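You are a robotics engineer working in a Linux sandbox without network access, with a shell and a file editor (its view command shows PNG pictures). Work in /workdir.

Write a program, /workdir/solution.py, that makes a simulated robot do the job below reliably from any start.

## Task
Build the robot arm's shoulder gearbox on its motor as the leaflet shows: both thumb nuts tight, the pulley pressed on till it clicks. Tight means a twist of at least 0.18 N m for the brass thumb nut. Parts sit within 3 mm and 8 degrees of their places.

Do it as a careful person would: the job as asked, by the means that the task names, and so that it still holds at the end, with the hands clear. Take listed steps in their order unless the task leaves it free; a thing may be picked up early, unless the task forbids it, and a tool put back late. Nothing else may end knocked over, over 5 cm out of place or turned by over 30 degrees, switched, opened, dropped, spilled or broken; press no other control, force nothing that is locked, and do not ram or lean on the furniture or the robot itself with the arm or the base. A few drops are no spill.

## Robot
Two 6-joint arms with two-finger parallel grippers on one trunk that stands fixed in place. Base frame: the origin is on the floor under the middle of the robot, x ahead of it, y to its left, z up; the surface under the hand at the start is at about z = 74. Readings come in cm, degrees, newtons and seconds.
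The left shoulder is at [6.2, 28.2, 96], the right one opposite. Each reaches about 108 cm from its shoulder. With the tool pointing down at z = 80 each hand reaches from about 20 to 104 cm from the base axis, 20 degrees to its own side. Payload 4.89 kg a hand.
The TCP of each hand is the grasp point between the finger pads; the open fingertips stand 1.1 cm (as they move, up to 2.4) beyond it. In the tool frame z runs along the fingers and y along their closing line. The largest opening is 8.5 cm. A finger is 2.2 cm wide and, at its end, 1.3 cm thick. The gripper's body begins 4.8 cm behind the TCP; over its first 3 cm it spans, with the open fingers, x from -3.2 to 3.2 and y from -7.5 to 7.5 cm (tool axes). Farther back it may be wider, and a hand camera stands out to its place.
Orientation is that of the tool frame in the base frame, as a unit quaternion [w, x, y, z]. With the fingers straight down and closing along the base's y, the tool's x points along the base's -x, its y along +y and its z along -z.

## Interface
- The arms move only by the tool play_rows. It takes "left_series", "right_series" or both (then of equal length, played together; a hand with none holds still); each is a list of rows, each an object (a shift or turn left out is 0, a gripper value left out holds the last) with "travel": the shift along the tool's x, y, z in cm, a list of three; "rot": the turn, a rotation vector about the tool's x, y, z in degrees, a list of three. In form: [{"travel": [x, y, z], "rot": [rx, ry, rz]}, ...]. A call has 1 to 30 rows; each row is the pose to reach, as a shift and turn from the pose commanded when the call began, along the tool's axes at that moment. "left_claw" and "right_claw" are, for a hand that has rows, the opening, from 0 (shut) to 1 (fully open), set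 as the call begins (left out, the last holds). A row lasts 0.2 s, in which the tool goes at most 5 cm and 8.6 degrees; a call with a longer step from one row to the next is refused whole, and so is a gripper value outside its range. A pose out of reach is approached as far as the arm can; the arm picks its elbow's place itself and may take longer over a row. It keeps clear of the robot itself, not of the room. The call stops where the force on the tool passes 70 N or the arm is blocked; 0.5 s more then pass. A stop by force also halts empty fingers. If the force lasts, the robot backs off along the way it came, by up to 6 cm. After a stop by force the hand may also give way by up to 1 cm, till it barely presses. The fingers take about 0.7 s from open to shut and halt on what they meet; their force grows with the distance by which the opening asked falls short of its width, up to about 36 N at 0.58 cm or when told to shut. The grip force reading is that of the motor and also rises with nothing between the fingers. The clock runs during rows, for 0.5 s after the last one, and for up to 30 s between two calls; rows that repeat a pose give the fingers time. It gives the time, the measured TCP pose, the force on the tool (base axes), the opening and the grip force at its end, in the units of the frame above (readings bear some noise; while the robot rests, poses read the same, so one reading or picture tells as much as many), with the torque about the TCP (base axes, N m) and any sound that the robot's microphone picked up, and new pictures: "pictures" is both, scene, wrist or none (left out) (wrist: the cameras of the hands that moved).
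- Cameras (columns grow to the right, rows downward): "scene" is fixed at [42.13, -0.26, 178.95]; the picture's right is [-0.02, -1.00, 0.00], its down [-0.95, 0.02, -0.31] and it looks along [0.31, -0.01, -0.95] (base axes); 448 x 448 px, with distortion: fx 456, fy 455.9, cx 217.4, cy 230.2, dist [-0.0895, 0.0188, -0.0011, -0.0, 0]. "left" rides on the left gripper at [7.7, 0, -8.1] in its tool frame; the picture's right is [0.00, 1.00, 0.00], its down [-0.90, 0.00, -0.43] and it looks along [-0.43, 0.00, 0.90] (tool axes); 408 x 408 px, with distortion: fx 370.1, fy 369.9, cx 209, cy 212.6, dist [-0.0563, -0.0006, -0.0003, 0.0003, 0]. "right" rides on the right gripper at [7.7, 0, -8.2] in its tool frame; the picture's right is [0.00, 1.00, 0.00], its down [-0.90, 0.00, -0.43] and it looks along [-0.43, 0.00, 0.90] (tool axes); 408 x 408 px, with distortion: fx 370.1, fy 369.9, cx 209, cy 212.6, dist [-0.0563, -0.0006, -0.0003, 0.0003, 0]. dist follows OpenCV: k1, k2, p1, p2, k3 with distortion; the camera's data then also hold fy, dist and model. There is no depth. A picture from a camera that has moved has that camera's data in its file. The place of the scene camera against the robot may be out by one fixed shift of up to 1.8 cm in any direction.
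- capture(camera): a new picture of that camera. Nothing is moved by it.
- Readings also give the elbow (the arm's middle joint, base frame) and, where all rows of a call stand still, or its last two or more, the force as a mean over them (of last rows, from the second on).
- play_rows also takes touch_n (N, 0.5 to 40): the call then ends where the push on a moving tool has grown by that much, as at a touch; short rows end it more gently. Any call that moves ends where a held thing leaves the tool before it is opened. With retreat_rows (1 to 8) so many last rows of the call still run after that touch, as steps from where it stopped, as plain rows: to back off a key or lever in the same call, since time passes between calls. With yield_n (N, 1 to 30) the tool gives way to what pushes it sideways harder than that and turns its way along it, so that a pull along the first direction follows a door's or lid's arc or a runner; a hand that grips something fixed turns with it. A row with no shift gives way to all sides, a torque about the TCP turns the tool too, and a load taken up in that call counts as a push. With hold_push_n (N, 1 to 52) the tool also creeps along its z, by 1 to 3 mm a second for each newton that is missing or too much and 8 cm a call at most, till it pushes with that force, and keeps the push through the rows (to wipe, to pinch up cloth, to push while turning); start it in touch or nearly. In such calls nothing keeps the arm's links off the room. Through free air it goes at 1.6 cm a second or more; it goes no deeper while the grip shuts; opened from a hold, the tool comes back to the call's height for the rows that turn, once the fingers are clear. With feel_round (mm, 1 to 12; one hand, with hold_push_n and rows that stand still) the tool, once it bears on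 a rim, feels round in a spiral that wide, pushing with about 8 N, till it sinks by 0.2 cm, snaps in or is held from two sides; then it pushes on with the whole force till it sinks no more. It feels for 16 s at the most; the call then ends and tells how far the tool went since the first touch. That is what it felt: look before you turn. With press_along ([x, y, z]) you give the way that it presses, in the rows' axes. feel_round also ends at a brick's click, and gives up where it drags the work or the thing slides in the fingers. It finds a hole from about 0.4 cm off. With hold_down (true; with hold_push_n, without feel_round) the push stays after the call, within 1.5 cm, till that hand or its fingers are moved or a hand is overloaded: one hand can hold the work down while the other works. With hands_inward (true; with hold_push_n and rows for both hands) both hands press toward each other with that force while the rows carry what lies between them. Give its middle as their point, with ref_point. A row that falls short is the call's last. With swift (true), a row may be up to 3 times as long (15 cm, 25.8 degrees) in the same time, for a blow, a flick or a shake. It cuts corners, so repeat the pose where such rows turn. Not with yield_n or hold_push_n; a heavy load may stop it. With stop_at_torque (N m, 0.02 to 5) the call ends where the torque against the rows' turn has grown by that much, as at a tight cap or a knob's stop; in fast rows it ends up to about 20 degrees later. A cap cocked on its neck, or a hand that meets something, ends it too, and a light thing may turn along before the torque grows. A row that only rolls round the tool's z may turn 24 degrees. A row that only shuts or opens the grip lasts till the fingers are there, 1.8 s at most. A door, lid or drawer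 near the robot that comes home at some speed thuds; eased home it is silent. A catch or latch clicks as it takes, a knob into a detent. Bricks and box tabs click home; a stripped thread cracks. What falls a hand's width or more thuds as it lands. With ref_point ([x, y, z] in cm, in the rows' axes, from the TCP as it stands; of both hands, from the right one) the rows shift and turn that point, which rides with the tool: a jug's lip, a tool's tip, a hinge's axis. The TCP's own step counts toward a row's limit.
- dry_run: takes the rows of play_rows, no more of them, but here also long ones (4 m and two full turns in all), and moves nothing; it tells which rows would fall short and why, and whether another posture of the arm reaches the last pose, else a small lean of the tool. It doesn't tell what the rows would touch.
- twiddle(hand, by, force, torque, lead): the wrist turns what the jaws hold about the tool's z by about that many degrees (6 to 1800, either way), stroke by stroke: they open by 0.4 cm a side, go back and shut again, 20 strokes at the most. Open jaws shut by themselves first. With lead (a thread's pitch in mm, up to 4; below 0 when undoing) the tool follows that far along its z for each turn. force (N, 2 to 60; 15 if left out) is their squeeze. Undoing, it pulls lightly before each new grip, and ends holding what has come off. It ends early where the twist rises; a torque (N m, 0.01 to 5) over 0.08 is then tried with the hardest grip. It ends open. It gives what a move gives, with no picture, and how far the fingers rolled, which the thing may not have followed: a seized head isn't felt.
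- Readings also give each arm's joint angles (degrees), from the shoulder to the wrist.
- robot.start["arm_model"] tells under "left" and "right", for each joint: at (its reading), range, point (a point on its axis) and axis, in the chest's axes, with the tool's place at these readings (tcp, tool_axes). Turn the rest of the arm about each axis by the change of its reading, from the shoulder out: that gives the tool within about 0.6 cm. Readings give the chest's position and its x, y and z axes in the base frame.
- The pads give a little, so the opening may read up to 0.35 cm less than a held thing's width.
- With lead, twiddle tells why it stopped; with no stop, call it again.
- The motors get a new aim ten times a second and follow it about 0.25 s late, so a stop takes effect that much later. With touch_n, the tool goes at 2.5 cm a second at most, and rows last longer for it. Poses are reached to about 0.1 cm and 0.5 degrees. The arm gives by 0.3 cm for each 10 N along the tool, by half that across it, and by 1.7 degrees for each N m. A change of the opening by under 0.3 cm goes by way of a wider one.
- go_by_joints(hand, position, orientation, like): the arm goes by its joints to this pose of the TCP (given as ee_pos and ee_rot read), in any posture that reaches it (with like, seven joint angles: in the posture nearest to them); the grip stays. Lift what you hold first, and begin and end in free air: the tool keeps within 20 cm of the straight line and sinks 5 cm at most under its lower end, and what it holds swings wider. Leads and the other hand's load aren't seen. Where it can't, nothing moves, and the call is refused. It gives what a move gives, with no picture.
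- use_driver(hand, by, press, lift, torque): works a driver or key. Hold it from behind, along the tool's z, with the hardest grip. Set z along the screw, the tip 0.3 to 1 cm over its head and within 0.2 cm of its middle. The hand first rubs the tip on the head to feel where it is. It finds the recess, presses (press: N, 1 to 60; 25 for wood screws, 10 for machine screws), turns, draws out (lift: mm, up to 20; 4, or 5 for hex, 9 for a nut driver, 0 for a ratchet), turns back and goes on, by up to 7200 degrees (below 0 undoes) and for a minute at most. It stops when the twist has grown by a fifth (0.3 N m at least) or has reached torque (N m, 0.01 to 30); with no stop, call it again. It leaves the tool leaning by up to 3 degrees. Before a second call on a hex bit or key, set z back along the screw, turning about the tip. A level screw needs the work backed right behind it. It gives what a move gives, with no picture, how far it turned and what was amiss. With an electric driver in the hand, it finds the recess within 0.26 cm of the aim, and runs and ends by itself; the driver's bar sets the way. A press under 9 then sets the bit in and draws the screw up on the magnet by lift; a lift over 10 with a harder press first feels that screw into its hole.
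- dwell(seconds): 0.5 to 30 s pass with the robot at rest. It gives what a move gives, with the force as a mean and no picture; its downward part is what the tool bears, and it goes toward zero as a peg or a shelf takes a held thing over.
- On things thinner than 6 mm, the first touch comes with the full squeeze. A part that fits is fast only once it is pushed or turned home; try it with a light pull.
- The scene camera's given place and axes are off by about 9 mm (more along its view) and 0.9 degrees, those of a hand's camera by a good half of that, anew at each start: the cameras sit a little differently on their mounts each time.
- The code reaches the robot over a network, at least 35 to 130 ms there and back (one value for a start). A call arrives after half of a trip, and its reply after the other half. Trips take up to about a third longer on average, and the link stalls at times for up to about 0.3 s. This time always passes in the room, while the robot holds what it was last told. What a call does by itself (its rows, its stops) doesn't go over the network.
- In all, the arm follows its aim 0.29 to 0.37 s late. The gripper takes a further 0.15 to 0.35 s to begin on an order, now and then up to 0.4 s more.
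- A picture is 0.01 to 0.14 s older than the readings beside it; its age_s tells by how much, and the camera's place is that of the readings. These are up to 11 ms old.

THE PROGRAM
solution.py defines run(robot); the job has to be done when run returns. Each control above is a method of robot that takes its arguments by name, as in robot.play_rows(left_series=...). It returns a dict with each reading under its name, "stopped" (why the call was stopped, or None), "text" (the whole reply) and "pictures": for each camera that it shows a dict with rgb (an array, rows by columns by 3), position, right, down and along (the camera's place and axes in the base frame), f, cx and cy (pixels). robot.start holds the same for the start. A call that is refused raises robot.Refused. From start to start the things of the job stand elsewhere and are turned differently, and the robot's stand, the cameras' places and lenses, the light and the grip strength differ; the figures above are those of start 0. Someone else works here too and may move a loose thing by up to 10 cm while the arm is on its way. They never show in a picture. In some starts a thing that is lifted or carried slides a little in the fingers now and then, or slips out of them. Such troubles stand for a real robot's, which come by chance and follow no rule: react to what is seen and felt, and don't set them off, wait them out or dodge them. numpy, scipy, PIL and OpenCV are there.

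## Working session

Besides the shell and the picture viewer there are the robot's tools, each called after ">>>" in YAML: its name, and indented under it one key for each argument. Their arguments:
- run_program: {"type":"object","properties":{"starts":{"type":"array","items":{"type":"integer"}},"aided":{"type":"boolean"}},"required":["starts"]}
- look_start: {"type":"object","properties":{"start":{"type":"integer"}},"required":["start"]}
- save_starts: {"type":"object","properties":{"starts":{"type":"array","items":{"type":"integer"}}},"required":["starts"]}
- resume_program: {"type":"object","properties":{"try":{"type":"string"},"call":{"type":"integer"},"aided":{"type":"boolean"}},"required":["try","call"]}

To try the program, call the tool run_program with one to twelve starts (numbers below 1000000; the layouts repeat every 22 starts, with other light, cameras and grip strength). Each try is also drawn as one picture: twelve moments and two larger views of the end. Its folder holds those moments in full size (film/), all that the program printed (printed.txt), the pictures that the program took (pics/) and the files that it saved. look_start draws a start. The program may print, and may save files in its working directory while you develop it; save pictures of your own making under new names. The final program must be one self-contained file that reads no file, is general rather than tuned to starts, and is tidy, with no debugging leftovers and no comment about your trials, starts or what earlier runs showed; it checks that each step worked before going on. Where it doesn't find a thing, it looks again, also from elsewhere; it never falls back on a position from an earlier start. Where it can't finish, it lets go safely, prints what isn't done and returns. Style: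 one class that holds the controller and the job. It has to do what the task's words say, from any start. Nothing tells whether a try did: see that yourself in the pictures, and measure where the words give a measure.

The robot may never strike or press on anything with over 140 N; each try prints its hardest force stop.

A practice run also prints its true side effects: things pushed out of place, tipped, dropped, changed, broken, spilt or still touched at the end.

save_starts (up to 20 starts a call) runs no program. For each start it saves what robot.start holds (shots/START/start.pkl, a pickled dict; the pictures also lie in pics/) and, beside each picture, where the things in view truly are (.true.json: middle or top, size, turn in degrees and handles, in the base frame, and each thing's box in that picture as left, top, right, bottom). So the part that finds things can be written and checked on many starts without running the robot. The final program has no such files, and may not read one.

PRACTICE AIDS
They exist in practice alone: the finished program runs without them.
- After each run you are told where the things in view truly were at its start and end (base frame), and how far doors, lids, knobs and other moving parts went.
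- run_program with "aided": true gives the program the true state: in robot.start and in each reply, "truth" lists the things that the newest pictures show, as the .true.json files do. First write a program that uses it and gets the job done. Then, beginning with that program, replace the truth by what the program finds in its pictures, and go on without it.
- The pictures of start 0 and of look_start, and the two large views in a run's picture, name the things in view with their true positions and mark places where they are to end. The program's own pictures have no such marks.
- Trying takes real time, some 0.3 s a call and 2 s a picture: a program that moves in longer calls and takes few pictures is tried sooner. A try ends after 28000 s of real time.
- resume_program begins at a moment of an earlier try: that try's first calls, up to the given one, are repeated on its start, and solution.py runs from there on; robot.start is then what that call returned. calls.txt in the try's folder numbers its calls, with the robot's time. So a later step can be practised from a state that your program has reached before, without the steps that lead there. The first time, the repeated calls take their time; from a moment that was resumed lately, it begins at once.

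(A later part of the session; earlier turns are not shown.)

```bash
cd /workdir/dev; cat d_stock.py; cat build.sh harness.py x9.py edit.py digest.py
```

```text
    # ----------------------------------------------------------- loose parts

    def missing(self):
        """The kinds of which too few are known."""
        kinds = [family(part.kind) for part in self.parts + self.fitted]
        return {kind for kind, count in NEEDED.items() if kinds.count(kind) < count}

    def take_stock(self):
        """Lists the loose parts. While some are missing, it looks closely at what may be one, and from elsewhere."""
        for shift in (0.0, 5.0, -5.0):
            earlier, views = self.parts, self.survey(shift)
            found = [part for part in self.map_table(views) if self.inside(part.place) > margin(part.kind)]
            found.sort(key=lambda part: PARTS[part.kind].least - part.score)
            self.parts = [part for part in found if self.is_sure(part)]
            self.verify([part for part in found + earlier if not self.setbacks_at(part.place)])
            if self.missing():
                candidates = self.search_all(views) + found + earlier
                self.verify(sorted(candidates, key=lambda part: self.setbacks_at(part.place)))
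            if not self.missing():
                return

    def verify(self, candidates):
        """Locates those of the candidates that would make up for missing parts, each place once."""
        first = len(self.setbacks)
        for part in candidates:
            if family(part.kind) in self.missing() and self.is_new(part) and not self.setbacks_at(part.place, first):
                self.locate(part)

    def survey(self, shift):
        """Pictures of the whole table."""
        views = []
        for hand in sorted(HANDS, key=lambda h: h != self.working):
            self.use(hand)
            side = 1.0 if hand == "left" else -1.0
            for ahead, aside, lean in ((-8.0, 11.0, -10.0), (-8.0, 35.0, -10.0), (13.0, 35.0, 8.0), (13.0, 11.0, 8.0)):
                target = np.r_[self.motor.place[:2] * [1.0, 0.6] + [ahead + shift, side * aside + shift], self.table_z]
                pose = self.facing(hand, target, 36.0, 4.0 * shift, lean - shift)
                self.travel(hand, *pose, self.cruise, opening=FULL_OPENING)
                views.append(sort_colours(self.look(hand)))
        return views

    def map_table(self, views):
        """Finds the table's extent and the fixed things on it. Gives what look like loose parts."""
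        grid = level_grid(np.r_[self.motor.place[:2] * [1.0, 0.6], self.table_z], 60.0, CELL)[220:-160]
        layers = [overlay([view], grid, ["table"]) for view in views]
        seen = np.max([weight for _, weight in layers], 0) > 0.1
        bare = np.max([masks[0] * (weight > 0.1) for masks, weight in layers], 0) > 0.5
        top = convex(largest(ndimage.binary_opening(bare, iterations=2)))
        self.table = Record(grid=grid, inside=depth_in(top), tall=self.table.tall if self.table else top)

        wood = np.min([overlay(views, grid + z * UP, ["wood"])[0][0] for z in (0.5, BLOCK_HEIGHT)], 0) > 0.5
        wood = largest(ndimage.binary_opening(wood & (self.table.inside > 3.0), iterations=3))
        self.block = Record(place=self.motor.place, yaw=0.0, body=[])
        if wood.sum() * CELL ** 2 > 30.0:
            centre, size, yaw = cv2.minAreaRect(grid[wood][:, :2].astype(np.float32))
            tabs = [slab(2.2, 2.3, 0.0, 0.55) + [end * (max(size) / 2 + 1.1), 0.0, 0.0] for end in (1, -1)]
            self.block = Record(place=np.r_[centre, self.table_z], yaw=yaw + 90.0 * (size[0] < size[1]),
                                body=tabs + [slab(max(size), min(size), 0.0, BLOCK_HEIGHT)])
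        found = self.find_parts(views, grid)
        self.parts = [part for part in found if family(part.kind) != "pin" or self.is_sure(part)]

        # Whatever else has always hidden much of the table may be tall: the taller, the farther in from its rim.
        known = np.zeros(bare.shape, np.uint8)
        for piece in self.pieces():
            cells = (piece - grid[0, 0])[:, 1::-1] / CELL
            cv2.fillConvexPoly(known, cv2.convexHull(cells.round().astype(np.int32)), 1)
        taken = top & ~bare
        height = np.minimum(1.5 + 2.2 * depth_in(taken | ~top), 30.0)
        unknown = ndimage.binary_opening(taken & ~ndimage.binary_dilation(known, iterations=8), iterations=3)
        labels, count = ndimage.label(unknown)
        areas = ndimage.sum(seen, labels, np.arange(1, count + 1)) * CELL ** 2
        tall = np.isin(labels, np.flatnonzero(areas > 12.0) + 1)
        tall &= ndimage.binary_dilation(self.table.tall, iterations=20)
        marks = tall & ~ndimage.binary_erosion(tall)
        marks[::5, ::5] = tall[::5, ::5]
        self.fixtures = np.concatenate([grid[marks] + share * height[marks, None] * UP for share in (0.3, 0.65, 1.0)])
        self.table.inside, self.table.tall = depth_in(top & ~tall), tall
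        return found

    def inside(self, points):
        """How far points lie inside the open part of the table."""
        cells = np.atleast_2d(points - self.table.grid[0, 0])[..., 1::-1] / CELL
        return sample(self.table.inside, cells)

    def pieces(self, but=None):
        """The convex pieces of all known things."""
        things = [(self.motor, MOTOR_BODY), (self.block, self.block.body)]
        things += [(part, PARTS[part.kind].body) for part in self.parts + self.fitted if part is not but]
        return [placed(piece, thing) for thing, body in things for piece in body]

    def support(self, place):
        """The height of the surface on which a part at about this place lies."""
        tops = [piece[:, 2].max() for piece in self.pieces() if covers(piece, place)]
        return min(tops or [self.table_z], key=lambda top: abs(top - place[2]))

    def find_parts(self, views, grid):
        """What look like loose parts on the grid in these views, the larger kinds first."""
        table = overlay(views, grid, ["table"])[0][0]
        claim(views, self.motor, MOTOR_BODY)
        claim(views, self.block, self.block.body[:2])
        for part in self.fitted:
            claim(views, part, PARTS[part.kind].body)
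        found, inside = [], self.inside(grid)
        for kind, spec in PARTS.items():
            if not spec.face or spec.tilt == 180:
                continue
            score, yaw = match(views, kind, grid, CELL)
            size = 2 * int((spec.radius + 1.5) / CELL) + 1
            score *= ramp(cv2.blur(table, (size, size)), 0.1, 0.3) * (inside > margin(kind))
            while score.max() > spec.least:
                cell = np.unravel_index(score.argmax(), score.shape)
                found.append(Record(kind=kind, place=grid[cell].copy(), yaw=yaw[cell], score=score[cell]))
                if kind != "pin" or self.is_sure(found[-1]):
                    claim(views, found[-1], spec.body)
                score[np.linalg.norm(grid - grid[cell], axis=2) < 1.8 * spec.radius] = 0.0
        return found

    def claim_known(self, views, kind, point=None):
        """Claims anew the known things that look like a part of the kind; with a point, also what may hide it."""
        pieces, grey = [] if point is None else self.pieces(), PARTS[kind].tint in ("white", "bright", "glint")
        things = [(self.motor, MOTOR_POSTS), (self.block, self.block.body[:2])]
        things += [(part, PARTS[part.kind].body) for part in self.parts + self.fitted
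                   if family(part.kind) == family(kind) or (grey and part.kind != "disc")]
        alike = [placed(piece, thing) for thing, body in things for piece in body]
        for view in views:
            nearer = [piece[(piece - point) @ unit(point - view.position) < -1.5] for piece in pieces]
            view.unclaimed = view.clear * (1 - cv2.dilate(silhouette(view, alike + nearer), np.ones((3, 3), np.uint8)))

    def search(self, views, names, grid, heights):
        """What look like parts of these names, however they lie and at any of the heights over the grid."""
        found = []
        for kind in (kind for name in names for kind in kinds_of(name)):
            self.claim_known(views, kind)
            for point in [point for point in traces(views, kind, grid, heights) if self.inside(point) > 0.8][:3]:
                self.claim_known(views, kind, point)
                found.append(fit_shape(views, kind, point))
        return found

    def search_all(self, views):
        """Searches the views of the table, and new ones of the motor, for the missing parts; the likeliest first."""
        found = self.search(views, self.missing(), self.table.grid[::2, ::2], np.arange(0.5, 5.0, 0.6))
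        found += self.search(self.look_round(self.on_motor(z=-4.0), 33.0), self.missing(),
                             level_grid(self.on_motor(z=-PLATE_HEIGHT), 12.0, 0.25), np.arange(0.5, 14.0, 0.5))
        return sorted((part for part in found if part.score > 0.2), key=lambda part: -part.score)[:6]

    def setbacks_at(self, place, first=0):
        """How often a look or a grip has failed near the place."""
        return sum(np.linalg.norm(place - other) < 1.5 for other in self.setbacks[first:])

    def is_sure(self, part):
        """Whether a match is good enough to count without a closer look."""
        return (part.kind != "lying pin" and part.score > min(PARTS[part.kind].least + 0.15, 0.9)
                and self.inside(part.place) > 2.0 and not self.setbacks_at(part.place))

    def is_new(self, part):
        """Whether no listed part is at this one's place."""
        return not any(np.linalg.norm(part.place - known.place) < 1.0 or covers(body_of(known), part.place)
                       for known in self.parts)

    def forget(self, part):
        self.parts = [other for other in self.parts if other is not part]

    def nearest(self, place):
        return min(HANDS, key=lambda hand: np.linalg.norm(place - self.shoulder[hand]))

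    def look_round(self, place, distance):
        """Pictures of a place from up to four sides."""
        hand, views = self.nearest(place), []
        self.use(hand)
        for yaw in self.bearing_of(hand, place) + np.array([-135.0, -45.0, 45.0, 135.0]):
            pose = self.facing(hand, place, distance, yaw, 0.0)
            if self.room(hand, *pose, hand_boxes(FULL_OPENING), self.obstacles()) > 0.5:
                self.travel(hand, *pose, self.cruise, opening=FULL_OPENING)
                views.append(sort_colours(self.look(hand)))
        return views

    def locate(self, part, grip=None):
        """Looks at a part from close by and lists it as it is seen, or forgets it. Gives what it lists."""
        self.forget(part)
        seen = self.close_up(part, grip) or self.examine(part)
        if not seen:
            self.setbacks.append(part.place)
        return seen

    def close_up(self, part, grip):
        """Lists a part, and new neighbours, if one picture shows it plainly on the table. Its place is then exact."""
        if not PARTS[part.kind].face or not part.place[2] == self.support(part.place) == self.table_z:
            return None
        hand = grip.hand if grip else self.nearest(part.place)
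        self.use(hand)
        heading = self.bearing_of(hand, part.place)
        yaw = grip.yaw if grip and grip.axes[2, 2] < -0.99 else heading
        for back in np.arange(0.0, 20.0):
            position = part.place + 15.5 * UP - polar(back, heading)
            axes = attitude(heading if back else yaw, -back)
            if self.reaches(hand, position, axes):
                break
        self.travel(hand, position, axes, self.cruise, opening=FULL_OPENING)
        view = sort_colours(self.look(hand))
        claim([view], self.block, self.block.body[:2])
        seen = sight(view, part.kind, part.place, 1.5)
        if family(part.kind) in ("nut", "pulley"):
            seen = sight(view, "inverted " * is_inverted(view, seen) + family(part.kind), seen.place, 0.6)
        plain = seen.score > 0.75 and (seen.share > 0.55 or part.kind == "lying pin")
        if not (plain or (seen.score > 0.1 and seen.share > 0.92)) or not self.is_new(seen):
            return None
        seen.exact = True
        self.parts.append(seen)
        for other in self.find_parts([view], level_grid(seen.place, 13.0, CELL)):
            if self.is_sure(other) and self.is_new(other):
                self.parts.append(other)
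        return seen

    def examine(self, part):
        """Lists a part if pictures from all round show it about its place, in whatever way and at whatever height.
        That place is only rough, unless the part stands just as it was set down."""
        name, middle = family(part.kind), placed(np.concatenate(PARTS[part.kind].shape), part).mean(0)
        grid, heights = level_grid(middle, PARTS[name].radius + 3.0, 0.25), np.arange(-3.0, 3.1, 0.5)
        views = self.look_round(middle, 27.0)
        found = self.search(views, [name], grid, heights[middle[2] + heights > self.table_z]) if len(views) > 1 else []
        seen = max((other for other in found if other.place[2] > self.table_z - 1.2),
                   key=lambda other: other.score, default=None)
        if not seen or seen.score < 0.45:
            return None
        if seen.kind == part.kind and PARTS[part.kind].tilt == 90:
            # Lying, it looks alike from both ends, so the way that it was known to point holds.
            seen.yaw = part.yaw + wrap(seen.yaw - part.yaw, 180.0)
        level = self.support(seen.place)
        seen.place[2] = level if -1.2 < seen.place[2] - level < 0.45 else max(seen.place[2], self.table_z)
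        seen.exact = part is self.set_down and seen.kind == part.kind and np.linalg.norm(seen.place - part.place) < 0.4
        self.parts.append(seen)
        return seen
#!/bin/bash
cd /workdir/dev; cat a_head.py b_parts.py c_class.py d_stock.py e_job.py harness.py $1 > ../solution.py; python -m py_compile ../solution.py && echo built


import pickle, time, builtins, traceback, os, copy
class Spy:
    def __init__(s, robot, n=0):
        s.r=robot; s.start=robot.start; s.n=n; s.Refused=robot.Refused; s.verbose=False
    def __getattr__(s, name):
        f=getattr(s.r,name)
        def call(**k):
            r=f(**k); s.n+=1
            odd={a:b for a,b in k.items() if not a.endswith('_series') and a not in ('pictures','press_along')}
            h='left' if 'left_series' in k or k.get('hand')=='left' else 'right'
            t=r.get('text','')
            if s.verbose or r.get('stopped') or name!='play_rows' or 'hold_push_n' in k or any(w in t for w in ('heard','short')):
                extra=[l for l in t.split('\n') if not l.split(':')[0].strip().startswith(('time','left_','right_','chest','left joints','right joints'))]
                print('   #%d t=%.1f %s %s %s pos=%s F=%s w=%s |'%(s.n,r.get('time',0),name,h[0],odd,r.get(h+'_ee_pos'),r.get(h+'_force'),r.get(h+'_grip_width')),' '.join(extra).replace('the force on the tool changed by as much as was asked; the commanded pose now lies on the row\'s line, as far along as the tool got','TOUCH')[:500])
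            return r
        return call
def setup(robot):
    out=open('out.txt','w')
    def pr(*a):
        builtins.print(*[round(float(x),2) if isinstance(x,(float,np.floating)) else x for x in a],file=out,flush=True)
        if isinstance(a[0],str) and a[0].startswith(('The ','Trouble')): builtins.print(*a)
    globals()['print']=pr
    np.set_printoptions(precision=2,suppress=True,linewidth=200)
    j=GearboxJob(Spy(robot)); look=j.look; log=Record(n=0,f=None)
    def look2(h):
        v=look(h); c=copy.copy(v); c.n=j.robot.n; c.rgb=cv2.imencode('.webp',v.rgb.astype(np.uint8),[cv2.IMWRITE_WEBP_QUALITY,101])[1]; c.clear=None
        c.state=copy.deepcopy(dict(motor=j.motor,mount=j.mount,held=j.held,foot=j.foot() if j.held else None,parts=j.parts,fitted=j.fitted,block=j.block))
        if log.n%120==0: log.f=open('views%02d.pkl'%(log.n//120),'wb')
        log.n+=1; pickle.dump(c,log.f); log.f.flush(); return v
    j.look=look2
    G=globals(); s0=G['sight']; d0=G['find_drive_pins']
    def sight2(view,kind,place,reach):
        s=s0(view,kind,place,reach); print({0.6:'locate2',1.5:'locate',0.7:'in hand',0.8:'inspect'}.get(reach,'sight'),j.robot.n,kind,place,s.place-place,s.yaw,s.score,s.share); return s
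    def d2(*a):
        r=d0(*a); print('drive pins',j.robot.n,*r); return r
    G['sight']=sight2; G['find_drive_pins']=d2
    def wrap_(name,before=None,after=None):
        f=getattr(j,name)
        def g(*a,**k):
            if before: before(*a,**k)
            r=f(*a,**k)
            if after: after(r,*a,**k)
            return r
        setattr(j,name,g)
    wrap_('calibrate',after=lambda r,*a: print('motor',j.motor.place,j.motor.yaw))
    show=lambda P: [(p.kind,(p.place-[0,0,j.table_z]).round(1).tolist(),round(float(getattr(p,'score',0)),2)) for p in P]
    wrap_('map_table',after=lambda r,v: print('survey',j.robot.n,j.missing(),len(j.parts),show([p for p in r if not any(p is q for q in j.parts)])))
    wrap_('search_all',after=lambda r,v: print('search_all',j.robot.n,j.missing(),show(r)))
    wrap_('search',after=lambda r,v,names,g,h: len(g)<100 and len(h)<20 and print('search',j.robot.n,len(v),show(r)))
    wrap_('examine',after=lambda r,p: print('examine',j.robot.n,show([p]),'->',r and show([r]),r and r.yaw))
    wrap_('drag',before=lambda p: print('drag',j.robot.n,show([p])),after=lambda r,p: print('dragged',j.robot.n,show([p])))
    wrap_('put_aside',before=lambda f: print('put_aside',j.robot.n,j.held.kind,j.foot()),after=lambda r,f: print('put down',j.robot.n,show(j.parts[-1:])))
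    wrap_('take_stock',after=lambda r: print('stock',j.robot.n,j.missing(),[(p.kind,p.place[:2].round(1).tolist()) for p in j.parts]))
    wrap_('pick',before=lambda g: print('pick',j.robot.n,j.now['time'],g.part.kind,g.part.place,g.hand,g.rank,j.angles(g.hand,g.position,g.axes),g.room),after=lambda r,g: print('gripped',j.robot.n,j.held.width,j.held.offset,j.now[g.hand+'_grasp_force']))
    wrap_('lower',after=lambda r,p,*a: print('lowered',j.robot.n,j.held.kind,j.foot()-p,j.force(j.held.hand),j.angles(j.held.hand,*j.pose(j.held.hand))))
    wrap_('release',before=lambda: print('release',j.robot.n,j.held.kind,j.foot()))
    wrap_('fit',after=lambda r,k,*a: print('FITTED',k,len(j.fitted),j.now['time']))
    return j
def run(robot):
    j=setup(robot)
    try: experiment(j)
    except Exception: print(traceback.format_exc())
def experiment(j):
    j.run()
    print('DONE',j.now['time'],j.robot.n)
def sub(f,a,b,n=1):
    s=open(f).read(); assert s.count(a)>=1,(f,a); assert n!=1 or s.count(a)==1,(f,a,s.count(a)); open(f,'w').write(s.replace(a,b))
def between(f,a,b,new):
    s=open(f).read(); i=s.index(a); k=s.index(b,i) if b else len(s); open(f,'w').write(s[:i]+new+s[k:])
import sys,re,glob
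for f in sorted(glob.glob(sys.argv[1]+'/out.txt'),key=lambda f:int(f.split('start')[1].split('/')[0])):
    print('=====',f)
    for l in open(f):
        l=re.sub(r'\s{2,}',' ',l.rstrip()).replace('the commanded pose is now the measured one','').replace('play_rows ','')
        if len(sys.argv)<3:
            if l.startswith(('locate','gripped','in hand','inspect','release','lowered','drive','motor','pick','FITTED')): continue
            if l.startswith(' #') and (l.endswith(('TOUCH','|')) or 'fingers rolled' in l): continue
        if l.startswith('stock'): l=l[:l.index('[')]+str(l.count('(\''))+(' lying' if 'lying' in l else '')
        print(l[:330])
```

```bash
cd /workdir/dev; python digest.py '../runs/047_start320' all | grep -n "FITTED rotor" ; python digest.py '../runs/047_start320' all | sed -n '/FITTED rotor/,$p' | head -90
```

```text
187:FITTED rotor 10 1113.3
FITTED rotor 10 1113.3
locate 663 cover [87.74 41.41 73.98] [0.06 0.03 0. ] 77.28 0.98 0.99
pick 663 1118.9 cover [87.81 41.43 73.98] left 0 [10. 0. 0.] 4.44
in hand 670 cover [87.81 41.4 73.98] [0.02 0.05 0. ] 77.13 0.69 0.6
gripped 671 3.37 [-0.02 0. 3.08] 44.6
in hand 673 cover [80.9 15.09 88.3 ] [0. 0.06 0. ] 92.86 0.75 0.55
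 #681 t=1149.3 l {'touch_n': 8.0} pos=[81.01, 14.97, 87.74] F=[-0.8, -0.1, 0.5] w=3.3 | stopped in row 3 (left hand): TOUCH
 #682 t=1155.1 l {'hold_push_n': 12.0, 'feel_round': 2.0} pos=[81.32, 15.26, 86.87] F=[-1.4, -0.7, 1.6] w=3.3 | the left tool went since the first touch: [0.3, 0.3, -0.86] stopped in row 3 (left hand): it sank and bears again, or is held from two sides; 
 #684 t=1157.9 l {'touch_n': 8.0} pos=[81.2, 15.08, 87.39] F=[5.4, 2.1, -0.8] w=3.3 | stopped in row 3 (left hand): TOUCH
 #685 t=1168.5 l {'hold_push_n': 12.0, 'feel_round': 3.0} pos=[82.05, 15.2, 86.25] F=[0.0, 0.4, 1.7] w=3.27 | the left tool went since the first touch: [0.83, 0.13, -1.12] stopped in row 3 (left hand): it sank and bears again, or is held from two sides; 
 #687 t=1171.5 l {'touch_n': 8.0} pos=[81.52, 15.11, 86.58] F=[9.4, -0.9, -4.1] w=3.27 | stopped in row 3 (left hand): TOUCH
 #688 t=1189.0 l {'hold_push_n': 12.0, 'feel_round': 4.0} pos=[81.74, 15.07, 86.29] F=[-3.8, 1.8, 5.4] w=3.32 | the left tool went since the first touch: [0.17, -0.03, -0.29]
Trouble: the cover did not go into its seat.
put_aside 690 cover [80.97 14.91 85.5 ]
 #694 t=1201.8 l {'touch_n': 3.0} pos=[81.06, 36.03, 77.27] F=[-1.1, 0.5, -0.6] w=3.28 | stopped in row 3 (left hand): TOUCH
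release 694 cover [81.08 36.03 74.19]
put down 696 [('cover', [81.1, 36.0, 0.0], 0.0)]
locate 700 cover [81.08 36.03 73.98] [0.05 0. 0. ] 82.92 0.99 1.0
pick 700 1210.1 cover [81.12 36.03 73.98] left 0 [10. 0. 0.] 4.44
in hand 707 cover [81.11 36.05 73.98] [0.01 0.05 0. ] 82.79 0.76 0.6
gripped 708 3.35 [-0.04 -0. 3.1 ] 44.8
in hand 710 cover [80.96 15.05 88.28] [-0.01 0.05 0. ] 89.7 0.75 0.41
 #714 t=1234.7 l {'touch_n': 8.0} pos=[81.01, 14.93, 89.82] F=[0.4, -1.2, 0.7] w=3.35 | stopped in row 3 (left hand): TOUCH
 #715 t=1252.1 l {'hold_push_n': 12.0, 'feel_round': 2.0} pos=[80.93, 15.1, 89.8] F=[-1.2, -0.5, 7.4] w=3.35 | the left tool went since the first touch: [-0.07, 0.19, 0.0]
 #718 t=1256.1 l {'touch_n': 8.0} pos=[81.01, 14.95, 89.81] F=[-0.3, -0.8, 0.7] w=3.35 | stopped in row 3 (left hand): TOUCH
 #719 t=1273.4 l {'hold_push_n': 12.0, 'feel_round': 3.0} pos=[81.25, 14.97, 89.83] F=[-2.4, 1.0, 9.0] w=3.35 | the left tool went since the first touch: [0.24, 0.05, 0.01]
 #722 t=1277.6 l {'touch_n': 8.0} pos=[80.97, 14.98, 89.82] F=[-0.4, 0.1, 0.5] w=3.35 | stopped in row 3 (left hand): TOUCH
 #723 t=1294.9 l {'hold_push_n': 12.0, 'feel_round': 4.0} pos=[81.01, 14.93, 89.86] F=[-2.3, 1.7, 6.9] w=3.35 | the left tool went since the first touch: [0.03, -0.09, 0.03]
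Trouble: the cover did not go into its seat.
put_aside 725 cover [80.94 15.03 88.98]
 #729 t=1307.4 l {'touch_n': 3.0} pos=[80.94, 36.06, 77.54] F=[-0.1, 0.3, 0.2] w=3.29 | stopped in row 3 (left hand): TOUCH
release 729 cover [80.97 36.06 74.44]
put down 731 [('cover', [81.0, 36.1, 0.0], 0.0)]
locate 735 cover [80.97 36.06 73.98] [-0. 0.01 0. ] 76.67 0.99 0.99
pick 735 1315.5 cover [80.96 36.06 73.98] left 0 [10. 0. 0.] 4.44
in hand 742 cover [80.96 36.08 73.98] [0.01 0.04 0. ] 76.45 0.67 0.6
gripped 743 3.37 [-0.05 -0. 3.15] 44.7
in hand 745 cover [80.84 14.99 88.31] [-0. 0.05 0. ] 89.32 0.67 0.59
 #749 t=1340.8 l {'touch_n': 8.0} pos=[80.95, 14.99, 89.87] F=[1.3, -0.2, 0.8] w=3.37 | stopped in row 3 (left hand): TOUCH
 #750 t=1358.1 l {'hold_push_n': 12.0, 'feel_round': 2.0} pos=[80.97, 14.85, 89.83] F=[-1.1, 1.5, 7.2] w=3.37 | the left tool went since the first touch: [0.02, -0.12, -0.02]
 #753 t=1362.2 l {'touch_n': 8.0} pos=[80.99, 14.98, 89.86] F=[0.2, 0.6, 1.0] w=3.37 | stopped in row 3 (left hand): TOUCH
 #754 t=1379.5 l {'hold_push_n': 12.0, 'feel_round': 3.0} pos=[81.16, 14.85, 89.87] F=[-1.0, 1.1, 9.8] w=3.37 | the left tool went since the first touch: [0.14, -0.11, 0.04]
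 #757 t=1383.7 l {'touch_n': 8.0} pos=[80.97, 15.01, 89.85] F=[-0.3, 0.7, 0.9] w=3.37 | stopped in row 3 (left hand): TOUCH
 #758 t=1401.0 l {'hold_push_n': 12.0, 'feel_round': 4.0} pos=[80.95, 15.04, 89.85] F=[-1.9, 1.2, 8.2] w=3.37 | the left tool went since the first touch: [0.02, -0.04, 0.01]
Trouble: the cover did not go into its seat.
put_aside 760 cover [80.94 15.06 88.96]
 #764 t=1414.2 l {'touch_n': 3.0} pos=[80.95, 36.03, 77.16] F=[0.2, 0.7, 1.4] w=3.37 | stopped in row 3 (left hand): TOUCH
release 764 cover [80.99 36.04 74.01]
put down 766 [('cover', [81.0, 36.0, 0.0], 0.0)]
locate 770 cover [80.99 36.04 73.98] [-0.01 -0.02 0. ] 75.83 1.0 0.97
pick 770 1422.1 cover [80.98 36.02 73.98] left 0 [10. 0. 0.] 4.44
in hand 777 cover [81. 35.99 73.98] [0.03 0.04 0. ] 75.8 0.69 0.64
gripped 778 3.36 [0.01 0. 3.13] 44.8
in hand 780 cover [81.03 15.07 88.31] [0.01 0.04 0. ] 90.07 0.71 0.54
 #784 t=1446.8 l {'touch_n': 8.0} pos=[81.06, 14.98, 89.84] F=[0.1, -0.8, 1.4] w=3.36 | stopped in row 3 (left hand): TOUCH
 #785 t=1464.1 l {'hold_push_n': 12.0, 'feel_round': 2.0} pos=[81.08, 15.22, 89.81] F=[1.9, 0.0, 6.4] w=3.36 | the left tool went since the first touch: [-0.02, 0.23, 0.0]
 #788 t=1468.2 l {'touch_n': 8.0} pos=[81.06, 14.98, 89.84] F=[0.2, 0.1, 0.9] w=3.36 | stopped in row 3 (left hand): TOUCH
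 #789 t=1485.5 l {'hold_push_n': 12.0, 'feel_round': 3.0} pos=[81.26, 15.09, 89.84] F=[-1.3, 0.6, 8.3] w=3.36 | the left tool went since the first touch: [0.2, 0.12, 0.04]
 #792 t=1489.6 l {'touch_n': 8.0} pos=[81.07, 15.02, 89.83] F=[-0.7, -0.1, 1.0] w=3.36 | stopped in row 3 (left hand): TOUCH
 #793 t=1506.9 l {'hold_push_n': 12.0, 'feel_round': 4.0} pos=[81.02, 14.98, 89.84] F=[-0.8, -0.4, 7.4] w=3.36 | the left tool went since the first touch: [-0.02, 0.0, 0.01]
Trouble: the cover did not go into its seat.
put_aside 795 cover [81.03 14.97 88.88]
 #800 t=1520.7 l {'touch_n': 3.0} pos=[81.04, 35.91, 77.1] F=[-0.1, -1.3, -0.2] w=3.36 | stopped in row 3 (left hand): TOUCH
release 800 cover [81.05 35.92 73.97]
put down 802 [('cover', [81.1, 35.9, 0.0], 0.0)]
locate 806 cover [81.05 35.92 73.98] [-0.13 -0.02 0. ] 75.48 1.0 0.99
pick 806 1528.9 cover [80.92 35.9 73.98] left 0 [10. 0. 0.] 4.44
in hand 813 cover [80.93 35.84 73.98] [0.03 0.05 0. ] 75.37 0.69 0.6
gripped 814 3.37 [0.03 0. 3.14] 45.1
in hand 816 cover [80.99 14.98 88.18] [0.01 0.06 0. ] 89.82 0.66 0.6
 #821 t=1555.2 l {'touch_n': 8.0} pos=[81.1, 15.04, 89.82] F=[-0.1, 0.5, 1.4] w=3.37 | stopped in row 3 (left hand): TOUCH
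 #822 t=1572.5 l {'hold_push_n': 12.0, 'feel_round': 2.0} pos=[81.04, 14.93, 89.81] F=[0.0, -1.0, 7.8] w=3.37 | the left tool went since the first touch: [-0.03, -0.08, 0.0]
 #825 t=1576.7 l {'touch_n': 8.0} pos=[81.09, 15.03, 89.83] F=[-0.9, -0.3, 1.4] w=3.37 | stopped in row 3 (left hand): TOUCH
 #826 t=1593.8 l {'hold_push_n': 12.0, 'feel_round': 3.0} pos=[81.24, 15.13, 89.83] F=[-2.4, 2.0, 8.1] w=3.37 | the left tool went since the first touch: [0.15, 0.15, 0.01]
 #829 t=1597.9 l {'touch_n': 8.0} pos=[81.1, 15.05, 89.82] F=[-0.2, -0.1, 1.1] w=3.37 | stopped in row 3 (left hand): TOUCH
 #830 t=1615.3 l {'hold_push_n': 12.0, 'feel_round': 4.0} pos=[81.05, 15.18, 89.86] F=[-1.2, 0.4, 7.5] w=3.37 | the left tool went since the first touch: [-0.05, 0.04, 0.02]
Trouble: the cover did not go into its seat.
put_aside 832 cover [81.02 15.01 89.01]
 #837 t=1629.0 l {'touch_n': 3.0} pos=[81.06, 36.03, 77.12] F=[0.4, 0.1, 0.8] w=3.37 | stopped in row 2 (left hand): TOUCH
release 837 cover [81.01 36.01 73.98]
put down 839 [('cover', [81.0, 36.0, 0.0], 0.0)]
locate 843 cover [81.01 36.01 73.98] [-0. 0.03 0. ] 75.66 1.0 0.97
pick 843 1637.2 cover [81.01 36.04 73.98] left 0 [10. 0. 0.] 4.44
in hand 850 cover [81.02 36.01 73.98] [0.01 0.06 0. ] 75.49 0.68 0.61
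gripped 851 3.38 [-0.01 0. 3.13] 45.2
in hand 853 cover [80.94 15. 88.16] [-0.02 0.06 0. ] 89.99 0.68 0.54
 #858 t=1664.0 l {'touch_n': 8.0} pos=[81.08, 14.99, 89.84] F=[0.6, -1.0, 1.4] w=3.38 | stopped in row 3 (left hand): TOUCH
 #859 t=1681.3 l {'hold_push_n': 12.0, 'feel_round': 2.0} pos=[80.96, 15.14, 89.83] F=[2.3, -0.9, 7.3] w=3.38 | the left tool went since the first touch: [-0.06, 0.16, -0.01]
 #862 t=1685.4 l {'touch_n': 8.0} pos=[81.02, 14.99, 89.83] F=[-0.6, 0.6, 1.6] w=3.38 | stopped in row 3 (left hand): TOUCH
 #863 t=1702.7 l {'hold_push_n': 12.0, 'feel_round': 3.0} pos=[81.25, 15.05, 89.84] F=[-2.2, 0.3, 8.0] w=3.38 | the left tool went since the first touch: [0.2, 0.07, 0.04]
```

```bash
cd /workdir/dev; python digest.py '../runs/047_start321' all | sed -n '/FITTED nut 13/,$p' | head -90; python digest.py '../runs/047_start315' all | sed -n '/FITTED rotor/,$p' | head -50
```

```text
FITTED nut 13 1270.9
locate 515 bearing [ 92.53 -10.2 73.98] [0.06 0.01 0. ] -0.0 0.95 1.0
pick 515 1276.5 bearing [ 92.59 -10.19 73.98] right 1 [ 10. -10. 0.] 2.93
Trouble: the fingers missed the bearing.
inspect 528 bearing [80.98 0.01 83.73] [-0.6 0.08 0. ] -0.0 0.0 0.47
inspect 530 bearing [80.98 0.01 83.73] [-0.03 -0.08 0. ] -0.0 0.0 0.17
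inspect 532 bearing [80.98 0.01 83.73] [-0.1 0.3 0. ] -0.0 0.0 0.31
survey 552 set() 2 []
stock 552 set() 2
locate 556 bearing [ 94.63 -19.95 73.98] [ 0.09 -0.06 0. ] 0.0 0.99 1.0
pick 556 1367.0 bearing [ 94.73 -20. 73.98] right 0 [10. 0. 0.] 4.05
in hand 563 bearing [ 94.72 -19.97 73.98] [ 0.03 -0.01 0. ] 0.0 0.77 0.67
gripped 564 1.97 [ 0.05 -0. 2.89] 24.1
in hand 566 bearing [81.19 0.1 88.33] [0.05 0. 0. ] -0.0 0.73 0.67
lowered 575 bearing [ 0. -0.01 0.16] [-1.9 -1.3 11.1] [19.7 0.13 0.6 ]
release 575 bearing [80.99 -0. 84.06]
inspect 580 bearing [80.98 0.01 83.73] [0.3 0.06 0. ] 0.0 0.67 0.72
inspect 582 bearing [80.98 0.01 83.73] [0.1 0.25 0. ] -0.0 0.73 0.83
inspect 584 bearing [80.98 0.01 83.73] [ 0.3 -0.21 0. ] 0.0 0.73 0.78
Trouble: the bearing is not seen in its seat.
inspect 588 bearing [80.98 0.01 83.73] [ 0.3 -0.21 0. ] 0.0 0.73 0.75
inspect 590 bearing [80.98 0.01 83.73] [0.07 0.26 0. ] -0.0 0.71 0.75
inspect 592 bearing [80.98 0.01 83.73] [ 0.27 -0.21 0. ] 0.0 0.74 0.75
survey 612 {'bearing'} 1 []
search_all 620 {'bearing'} [('bearing', [81.0, -0.1, 10.4], 0.57)]
search 630 4 [('bearing', [81.0, 0.0, 10.4], 0.39)]
examine 630 [('bearing', [81.0, -0.1, 10.4], 0.57)] -> None None
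survey 650 {'bearing'} 1 [('lying pin', [109.6, -47.1, 0.0], 0.6)]
search_all 659 {'bearing'} [('bearing', [81.0, 0.0, 10.2], 0.45), ('lying bearing', [77.8, -18.3, -1.2], 0.27)]
search 675 4 [('lying bearing', [77.1, -14.4, -0.2], 0.12), ('lying bearing', [77.5, -17.5, -0.2], 0.06), ('lying bearing', [77.5, -20.8, -0.2], 0.06)]
examine 675 [('lying bearing', [77.8, -18.3, -1.2], 0.27)] -> None None
search 686 4 [('bearing', [81.0, -0.1, 10.3], 0.39)]
examine 686 [('bearing', [81.0, 0.0, 10.2], 0.45)] -> None None
survey 705 {'bearing'} 1 [('lying pin', [110.7, -42.1, 0.0], 0.61)]
search_all 714 {'bearing'} [('bearing', [81.0, -0.1, 10.4], 0.43)]
search 724 4 [('bearing', [80.9, -0.1, 10.3], 0.57)]
examine 724 [('bearing', [81.0, -0.1, 10.4], 0.43)] -> [('bearing', [80.9, -0.1, 10.4], 0.57)] 0.0
stock 724 set() 2
search 733 4 [('bearing', [80.9, 0.0, 10.4], 0.37)]
examine 733 [('bearing', [80.9, -0.1, 10.4], 0.57)] -> None None
survey 753 {'bearing'} 1 []
search_all 761 {'bearing'} [('bearing', [81.0, 0.0, 10.4], 0.41)]
search 771 4 [('bearing', [81.0, -0.1, 10.3], 0.39)]
examine 771 [('bearing', [81.0, 0.0, 10.4], 0.41)] -> None None
survey 791 {'bearing'} 1 [('lying pin', [109.8, -46.8, 0.0], 0.63)]
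search_all 801 {'bearing'} [('bearing', [81.0, 0.0, 10.4], 0.43), ('lying bearing', [77.8, -17.7, -1.2], 0.29)]
search 817 4 [('lying bearing', [77.5, -17.8, -0.2], 0.07), ('lying bearing', [77.5, -20.8, -0.2], 0.06), ('lying bearing', [77.0, -14.5, -0.0], 0.12)]
examine 817 [('lying bearing', [77.8, -17.7, -1.2], 0.29)] -> None None
search 828 4 [('bearing', [81.0, -0.1, 10.3], 0.59)]
examine 828 [('bearing', [81.0, 0.0, 10.4], 0.43)] -> [('bearing', [81.0, -0.1, 10.4], 0.59)] 0.0
stock 828 set() 2
search 838 4 [('bearing', [81.0, -0.1, 10.3], 0.37)]
examine 838 [('bearing', [81.0, -0.1, 10.4], 0.59)] -> None None
survey 858 {'bearing'} 1 []
search_all 866 {'bearing'} [('bearing', [81.0, -0.1, 10.4], 0.57)]
search 876 4 [('bearing', [81.0, -0.1, 10.3], 0.58)]
examine 876 [('bearing', [81.0, -0.1, 10.4], 0.57)] -> [('bearing', [81.0, -0.1, 10.4], 0.58)] 0.0
stock 876 set() 2
search 885 4 [('bearing', [81.0, -0.1, 10.3], 0.36)]
examine 885 [('bearing', [81.0, -0.1, 10.4], 0.58)] -> None None
survey 905 {'bearing'} 1 []
search_all 913 {'bearing'} [('bearing', [81.0, -0.1, 10.4], 0.55)]
search 923 4 [('bearing', [81.0, -0.1, 10.4], 0.37)]
examine 923 [('bearing', [81.0, -0.1, 10.4], 0.55)] -> None None
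survey 943 {'bearing'} 1 [('lying pin', [109.6, -47.1, 0.0], 0.62)]
search_all 951 {'bearing'} [('bearing', [81.0, -0.1, 10.4], 0.58)]
search 961 4 [('bearing', [81.0, -0.1, 10.3], 0.59)]
examine 961 [('bearing', [81.0, -0.1, 10.4], 0.58)] -> [('bearing', [81.0, -0.1, 10.4], 0.59)] 0.0
stock 961 set() 2
search 970 4 [('bearing', [80.9, 0.0, 10.3], 0.38)]
examine 970 [('bearing', [81.0, -0.1, 10.4], 0.59)] -> None None
survey 990 {'bearing'} 1 []
search_all 998 {'bearing'} [('bearing', [81.0, -0.1, 10.4], 0.42)]
search 1008 4 [('bearing', [80.9, -0.1, 10.3], 0.57)]
examine 1008 [('bearing', [81.0, -0.1, 10.4], 0.42)] -> [('bearing', [80.9, -0.1, 10.4], 0.57)] 0.0
stock 1008 set() 2
search 1017 4 [('bearing', [81.0, 0.0, 10.3], 0.38)]
examine 1017 [('bearing', [80.9, -0.1, 10.4], 0.57)] -> None None
survey 1037 {'bearing'} 1 []
search_all 1045 {'bearing'} [('bearing', [81.0, -0.1, 10.4], 0.44)]
search 1055 4 [('bearing', [81.0, -0.1, 10.3], 0.36)]
examine 1055 [('bearing', [81.0, -0.1, 10.4], 0.44)] -> None None
survey 1075 {'bearing'} 1 [('lying pin', [109.9, -46.5, 0.0], 0.6)]
search_all 1083 {'bearing'} [('bearing', [81.0, 0.0, 10.4], 0.56)]
search 1093 4 [('bearing', [80.9, 0.0, 10.4], 0.37)]
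examine 1093 [('bearing', [81.0, 0.0, 10.4], 0.56)] -> None None
survey 1112 {'bearing'} 1 []
search_all 1121 {'bearing'} [('bearing', [81.0, -0.1, 10.4], 0.41), ('lying bearing', [77.1, -14.7, 0.0], 0.2)]
search 1137 4 [('lying bearing', [77.1, -14.7, 0.0], 0.11), ('lying bearing', [77.8, -17.4, -1.5], 0.07), ('lying bearing', [77.0, -17.7, 1.4], 0.06)]
examine 1137 [('lying bearing', [77.1, -14.7, 0.0], 0.2)] -> None None
FITTED rotor 10 786.2
locate 464 cover [106.69 37.05 73.97] [-0.08 0.01 0. ] 171.23 1.0 0.97
pick 464 792.1 cover [106.62 37.06 73.97] left 3 [ -0. -30. 0.] 3.69
gripped 473 3.37 [ 1.16 -0. 3.27] 36.4
put_aside 473 cover [106.66 37.11 76.03]
 #477 t=814.1 l {'touch_n': 3.0} pos=[94.49, 29.99, 77.39] F=[0.1, -0.2, 1.0] w=3.37 | stopped in row 3 (left hand): TOUCH
release 477 cover [95.13 29.93 73.98]
put down 479 [('cover', [95.1, 29.9, 0.0], 0.0)]
locate 483 cover [95.13 29.93 73.97] [0.03 0.01 0. ] 165.02 1.0 0.99
pick 483 822.1 cover [95.15 29.93 73.97] left 0 [-0. 0. 0.] 4.44
in hand 490 cover [95.16 29.93 73.97] [ 0.01 -0.03 0. ] 164.93 0.82 0.46
gripped 491 3.28 [-0.02 0. 3.15] 36.1
 #492 t=840.2 l {} pos=[86.0, 10.17, 91.48] F=[-0.1, 0.7, 0.3] w=0.0 | stopped in row 19 (left hand): the held thing left the tool; 
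Trouble: the cover slipped out of the fingers.
inspect 497 cover [85.99 10. 82.77] [ 0.27 -0.1 0. ] 90.88 0.39 0.29
inspect 499 cover [85.99 10. 82.77] [ 0.48 -0.46 0. ] 122.38 0.32 0.3
inspect 501 cover [85.99 10. 82.77] [ 0.42 -0.07 0. ] 91.14 0.39 0.25
survey 522 {'cover'} 4 []
search_all 532 {'cover'} [('cover', [86.0, 10.0, 10.9], 0.65), ('cover', [86.0, 9.6, 11.9], 0.64)]
search 542 4 [('cover', [86.0, 9.7, 11.9], 0.66), ('cover', [86.0, 10.1, 11.0], 0.65), ('cover', [86.0, 9.9, 11.9], 0.67)]
examine 542 [('cover', [86.0, 10.0, 10.9], 0.65)] -> [('cover', [86.0, 9.9, 12.4], 0.67)] 93.0
stock 542 set() 5
search 552 4 [('cover', [86.0, 9.6, 12.0], 0.69), ('cover', [86.0, 10.0, 11.1], 0.67), ('cover', [71.0, 20.5, 12.4], 0.55)]
examine 552 [('cover', [86.0, 9.9, 12.4], 0.67)] -> [('cover', [86.0, 9.6, 12.4], 0.69)] 93.12
pick 552 980.5 cover [85.99 9.63 86.32] left 0 [-10. 0. 0.] 9.0
Trouble: the fingers missed the cover.
inspect 563 cover [85.99 10. 82.77] [-0.09 -0.06 0. ] 90.21 0.77 0.71
FITTED cover 11 1001.0
The gearbox is not finished, because the seat of the nut is out of reach. Not fitted: 1 x bearing, 2 x nut, 1 x pulley.
DONE 1009.2 567
```

```bash
cd /workdir/dev; tail -n 40 x13.py x14.py x15.py; ls ../runs/047_start321; sed -n 560,580p ../runs/047_start321/calls.txt | cut -c1-200; cat t45.py t46.py
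```

```text
==> x13.py <==
                got=[]; j.play=lambda h,p,*a,**k: got.extend(p)
                j.convey(seat+(above+1.5)*UP,yaw); j.play=play
                left=rng.uniform(1.0,11.0); k=next(i for i,(p,r) in enumerate(got) if np.linalg.norm((p-got[-1][0])[:2])<left)
                j.play(hand,got[:max(k,1)]); foot=j.foot(); j.held=None
                try: j.play(hand,[got[max(k,1)-1]]*3,opening=w+1.5)
                except Mishap as m: print('x',m)
            else:
                spot,yaw=j.free_spot(fitters); j.convey(spot+5*UP,yaw)
                p,r=j.aim[hand]; head=j.bearing_of(hand,p); y0=j.angles(hand,p,r)[0]
                lean=-65.0 if abs(wrap(y0-head))<90 else 65.0
                ax=attitude(y0,lean); pos=spot+5.5*UP-ax@j.held.offset
                while j.room(hand,pos,ax,hand_boxes(w+1.5),j.obstacles())<0.5 and pos[2]<95: pos=pos+0.5*UP
                j.move(hand,np.r_[p[:2],max(p[2],pos[2])+2],r,step=2); j.move(hand,pos+2*UP,ax,step=2); j.move(hand,pos,ax,step=2)
                foot=j.foot(); j.held=None; j.set_opening(hand,w+1.5)
        except Mishap as m:
            print('x',m); j.play=play; mode='slip'; foot=j.pose(j.working)[0]
            cur.others=[p for p in j.parts if family(p.kind)==kind]
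        j.withdraw()
        for h in HANDS: j.park(h)
        print('CASE',j.robot.n,kind,mode); new=tell('dropped'); t0=j.now['time']
        j.parts=[p for p in j.parts if not any(p is q for q in cur.others)]; keep=list(j.fitted); j.fitted+=cur.others
        if not j.held and (not new or new[0]['centre'][2]<70):
            print('RESULT floor',kind); j.fitted=keep+[Record(kind=kind,place=np.zeros(3),yaw=0.0)]; j.parts+=cur.others; 
            if kind in ('pin','nut','bearing'): continue
            break
        ok=False
        for attempt in range(4):
            try:
                j.withdraw()
                if j.held: j.put_aside(fitters)
                else: j.take_stock()
                j.fetch(kind,fitters); tell('held'); print('foot',j.foot()-[0,0,74]); j.put_aside(fitters); ok=True; break
            except Mishap as m: print('Trouble',m)
            except Unfinished as m: print('Trouble!',m); break
        print('RESULT',ok,kind,mode,new and new[0]['tilt'],j.now['time']-t0)
        j.fitted=keep; j.parts+=cur.others
        if not ok: break
    for h in HANDS: j.park(h)
    print('DONE',j.now['time'],j.robot.n)
COUNT=4

==> x14.py <==
def experiment(j):
    j.calibrate(j.find_motor()); marks=[j.robot.n]
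    for shift in (0.0,5.0,-5.0):
        v=j.survey(shift); marks.append(j.robot.n)
        if shift==0: j.map_table(v)
    j.look_round(j.on_motor(z=-4.0),33.0); marks.append(j.robot.n)
    j.look_round(j.block.place,27.0); marks.append(j.robot.n)
    print('MARKS',marks)
    for h in HANDS: j.park(h)

==> x15.py <==
            elif mode=='near':
                for _ in range(30):
                    a=rng.uniform(-75,75); spot=j.motor.place+polar(rng.uniform(5.5,8.0)+abs(a)/40+PARTS[kind].radius-0.6,a,rng.uniform(1.0,3.0))
                    yaw=j.best_turn(spot,np.arange(0,360,10.),0.0)
                    if yaw is not None: break
                j.convey(spot,yaw); j.held=None; j.set_opening(hand,w+1.0)
            else:
                spot,yaw=j.free_spot(fitters); j.convey(spot+5*UP,yaw)
                p,r=j.aim[hand]; head=j.bearing_of(hand,p); y0=j.angles(hand,p,r)[0]
                lean=-65.0 if abs(wrap(y0-head))<90 else 65.0
                ax=attitude(y0,lean); pos=spot+5.5*UP-ax@j.held.offset
                while j.room(hand,pos,ax,hand_boxes(w+1.5),j.obstacles())<0.5 and pos[2]<95: pos=pos+0.5*UP
                j.move(hand,np.r_[p[:2],max(p[2],pos[2])+2],r,step=2); j.move(hand,pos+2*UP,ax,step=2); j.move(hand,pos,ax,step=2)
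                foot=j.foot(); j.held=None; j.set_opening(hand,w+1.5)
        except Mishap as m:
            print('x',m); j.play=play; mode='slip'; foot=j.pose(j.working)[0]
            cur.others=[p for p in j.parts if family(p.kind)==kind]
        j.withdraw()
        for h in HANDS: j.park(h)
        print('CASE',j.robot.n,kind,mode); new=tell('dropped'); t0=j.now['time']
        j.parts=[p for p in j.parts if not any(p is q for q in cur.others)]; keep=list(j.fitted); j.fitted+=cur.others
        if not j.held and (not new or new[0]['centre'][2]<70):
            print('RESULT floor',kind); j.fitted=keep+[Record(kind=kind,place=np.zeros(3),yaw=0.0)]; j.parts+=cur.others; 
            if kind in ('pin','nut','bearing'): continue
            break
        ok=False
        for attempt in range(4):
            try:
                j.withdraw()
                if j.held: j.put_aside(fitters)
                else: j.take_stock()
                j.fetch(kind,fitters); tell('held'); print('foot',j.foot()-[0,0,74]); j.put_aside(fitters); ok=True; break
            except Mishap as m: print('Trouble',m)
            except Unfinished as m: print('Trouble!',m); break
        print('RESULT',ok,kind,mode,new and new[0]['tilt'],j.now['time']-t0)
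        j.fitted=keep; j.parts+=cur.others
        if not ok: break
    for h in HANDS: j.park(h)
    print('DONE',j.now['time'],j.robot.n)
COUNT=4
calls.txt
film
film.png
out.txt
pics
printed.txt
solution.py
views00.pkl
views01.pkl
views02.pkl
views03.pkl
560 1374.2 s play_rows
561 1375.5 s play_rows
562 1377.4 s play_rows
563 1378.3 s play_rows
564 1380.2 s play_rows
565 1385.4 s play_rows
566 1386.3 s play_rows
567 1388.0 s play_rows
568 1389.4 s play_rows
569 1390.7 s play_rows
570 1392.0 s play_rows
571 1393.3 s play_rows
572 1394.6 s play_rows
573 1395.9 s play_rows
574 1397.2 s play_rows
575 1398.8 s play_rows
576 1400.5 s play_rows
577 1401.8 s play_rows
578 1402.9 s play_rows
579 1404.6 s play_rows
580 1405.5 s play_rows
import glob,re,collections,numpy as np
# per lowering: kind, the touches and feels before it
R=collections.defaultdict(list)
for r in ('029','030','031','034','036','045','047'):
  for d in sorted(glob.glob(f'../runs/{r}_start*')):
    ev=[];kind=None;n=0
    for l in open(d+'/out.txt'):
        if l.startswith('FITTED'): n=int(l.split()[2])
        m=re.match(r'in hand \d+ (\w+)',l)
        if m: kind=m[1]+('2' if m[1]=='bearing' and n>5 else ''); ev=[]
        m=re.match(r'\s+#\d+ .*?(touch_n\': 8|touch_n\': 6|feel_round\': \d).*pos=\[(.*?)\] F=\[(.*?)\].*?(first touch: \[(.*?)\])?',l)
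        if m:
            w=re.search(r'first touch: \[(.*?)\]',l)
            ev.append(('T%.2f'%float(m[2].split(',')[2])) if 'touch' in m[1] else 'F'+m[1][-1]+'('+(w[1].replace(' ','') if w else '')+')')
        if l.startswith('lowered') or 'did not go' in l:
            R[kind].append((d[8:],ev,re.sub(r'\s+',' ',l.strip())[:60])); ev=[]
for k,v in R.items():
    f=[x for x in v if any(e[0]=='F' for e in x[1])]
    print('==',k,len(v),'felt',len(f),'failed',sum('did not' in x[2] for x in v))
    if k in('cover',): [print('   ',*x) for x in f if '320' not in x[0]]
    elif k=='bearing2': [print('   ',*x) for x in f[::3]]
    else: [print('   ',*x) for x in f if sum(e[0]=='F' for e in x[1])>1]
exec(open('det.py').read())
from multiprocessing import Pool
def one(d):
    L=[l for l in open(d+'/out.txt')]
    N={int(l.split()[2]):l for l in L if l.startswith('in hand') and ('cover' in l or 'disc' in l)}
    out=[]
    for name in sorted(glob.glob(d+'/views*.pkl')):
        f=open(name,'rb')
        while True:
            try: v=pickle.load(f)
            except EOFError: break
            if v.n in N:
                m=re.match(r'in hand (\d+) ([a-z ]+) \[(.*?)\] \[(.*?)\] (\S+) (\S+) (\S+)',N[v.n]); h=v.state['held']; F=v.tool@h.frame
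                out.append((d[8:],v.n,m[2],float(m[3].split()[2])>78,wrap(float(m[5])-np.degrees(np.arctan2(F[1,0],F[0,0])),60.),float(m[6]),float(m[7])))
    return out
D=[d for r in ('030','031','034','036','045','047') for d in sorted(glob.glob(f'../runs/{r}_start*'))]
with Pool(2) as P: A=sum(P.map(one,D),[])
for k in ('cover','disc'):
    a=[x for x in A if x[2]==k]
    print(k,'taken',np.sort([x[4] for x in a if not x[3]]).round(1)); print('carried',np.sort([x[4] for x in a if x[3]]).round(1))
    print('diff',np.sort([y[4]-x[4] for x,y in zip(a,a[1:]) if y[3] and not x[3] and x[0]==y[0]]).round(1))
```

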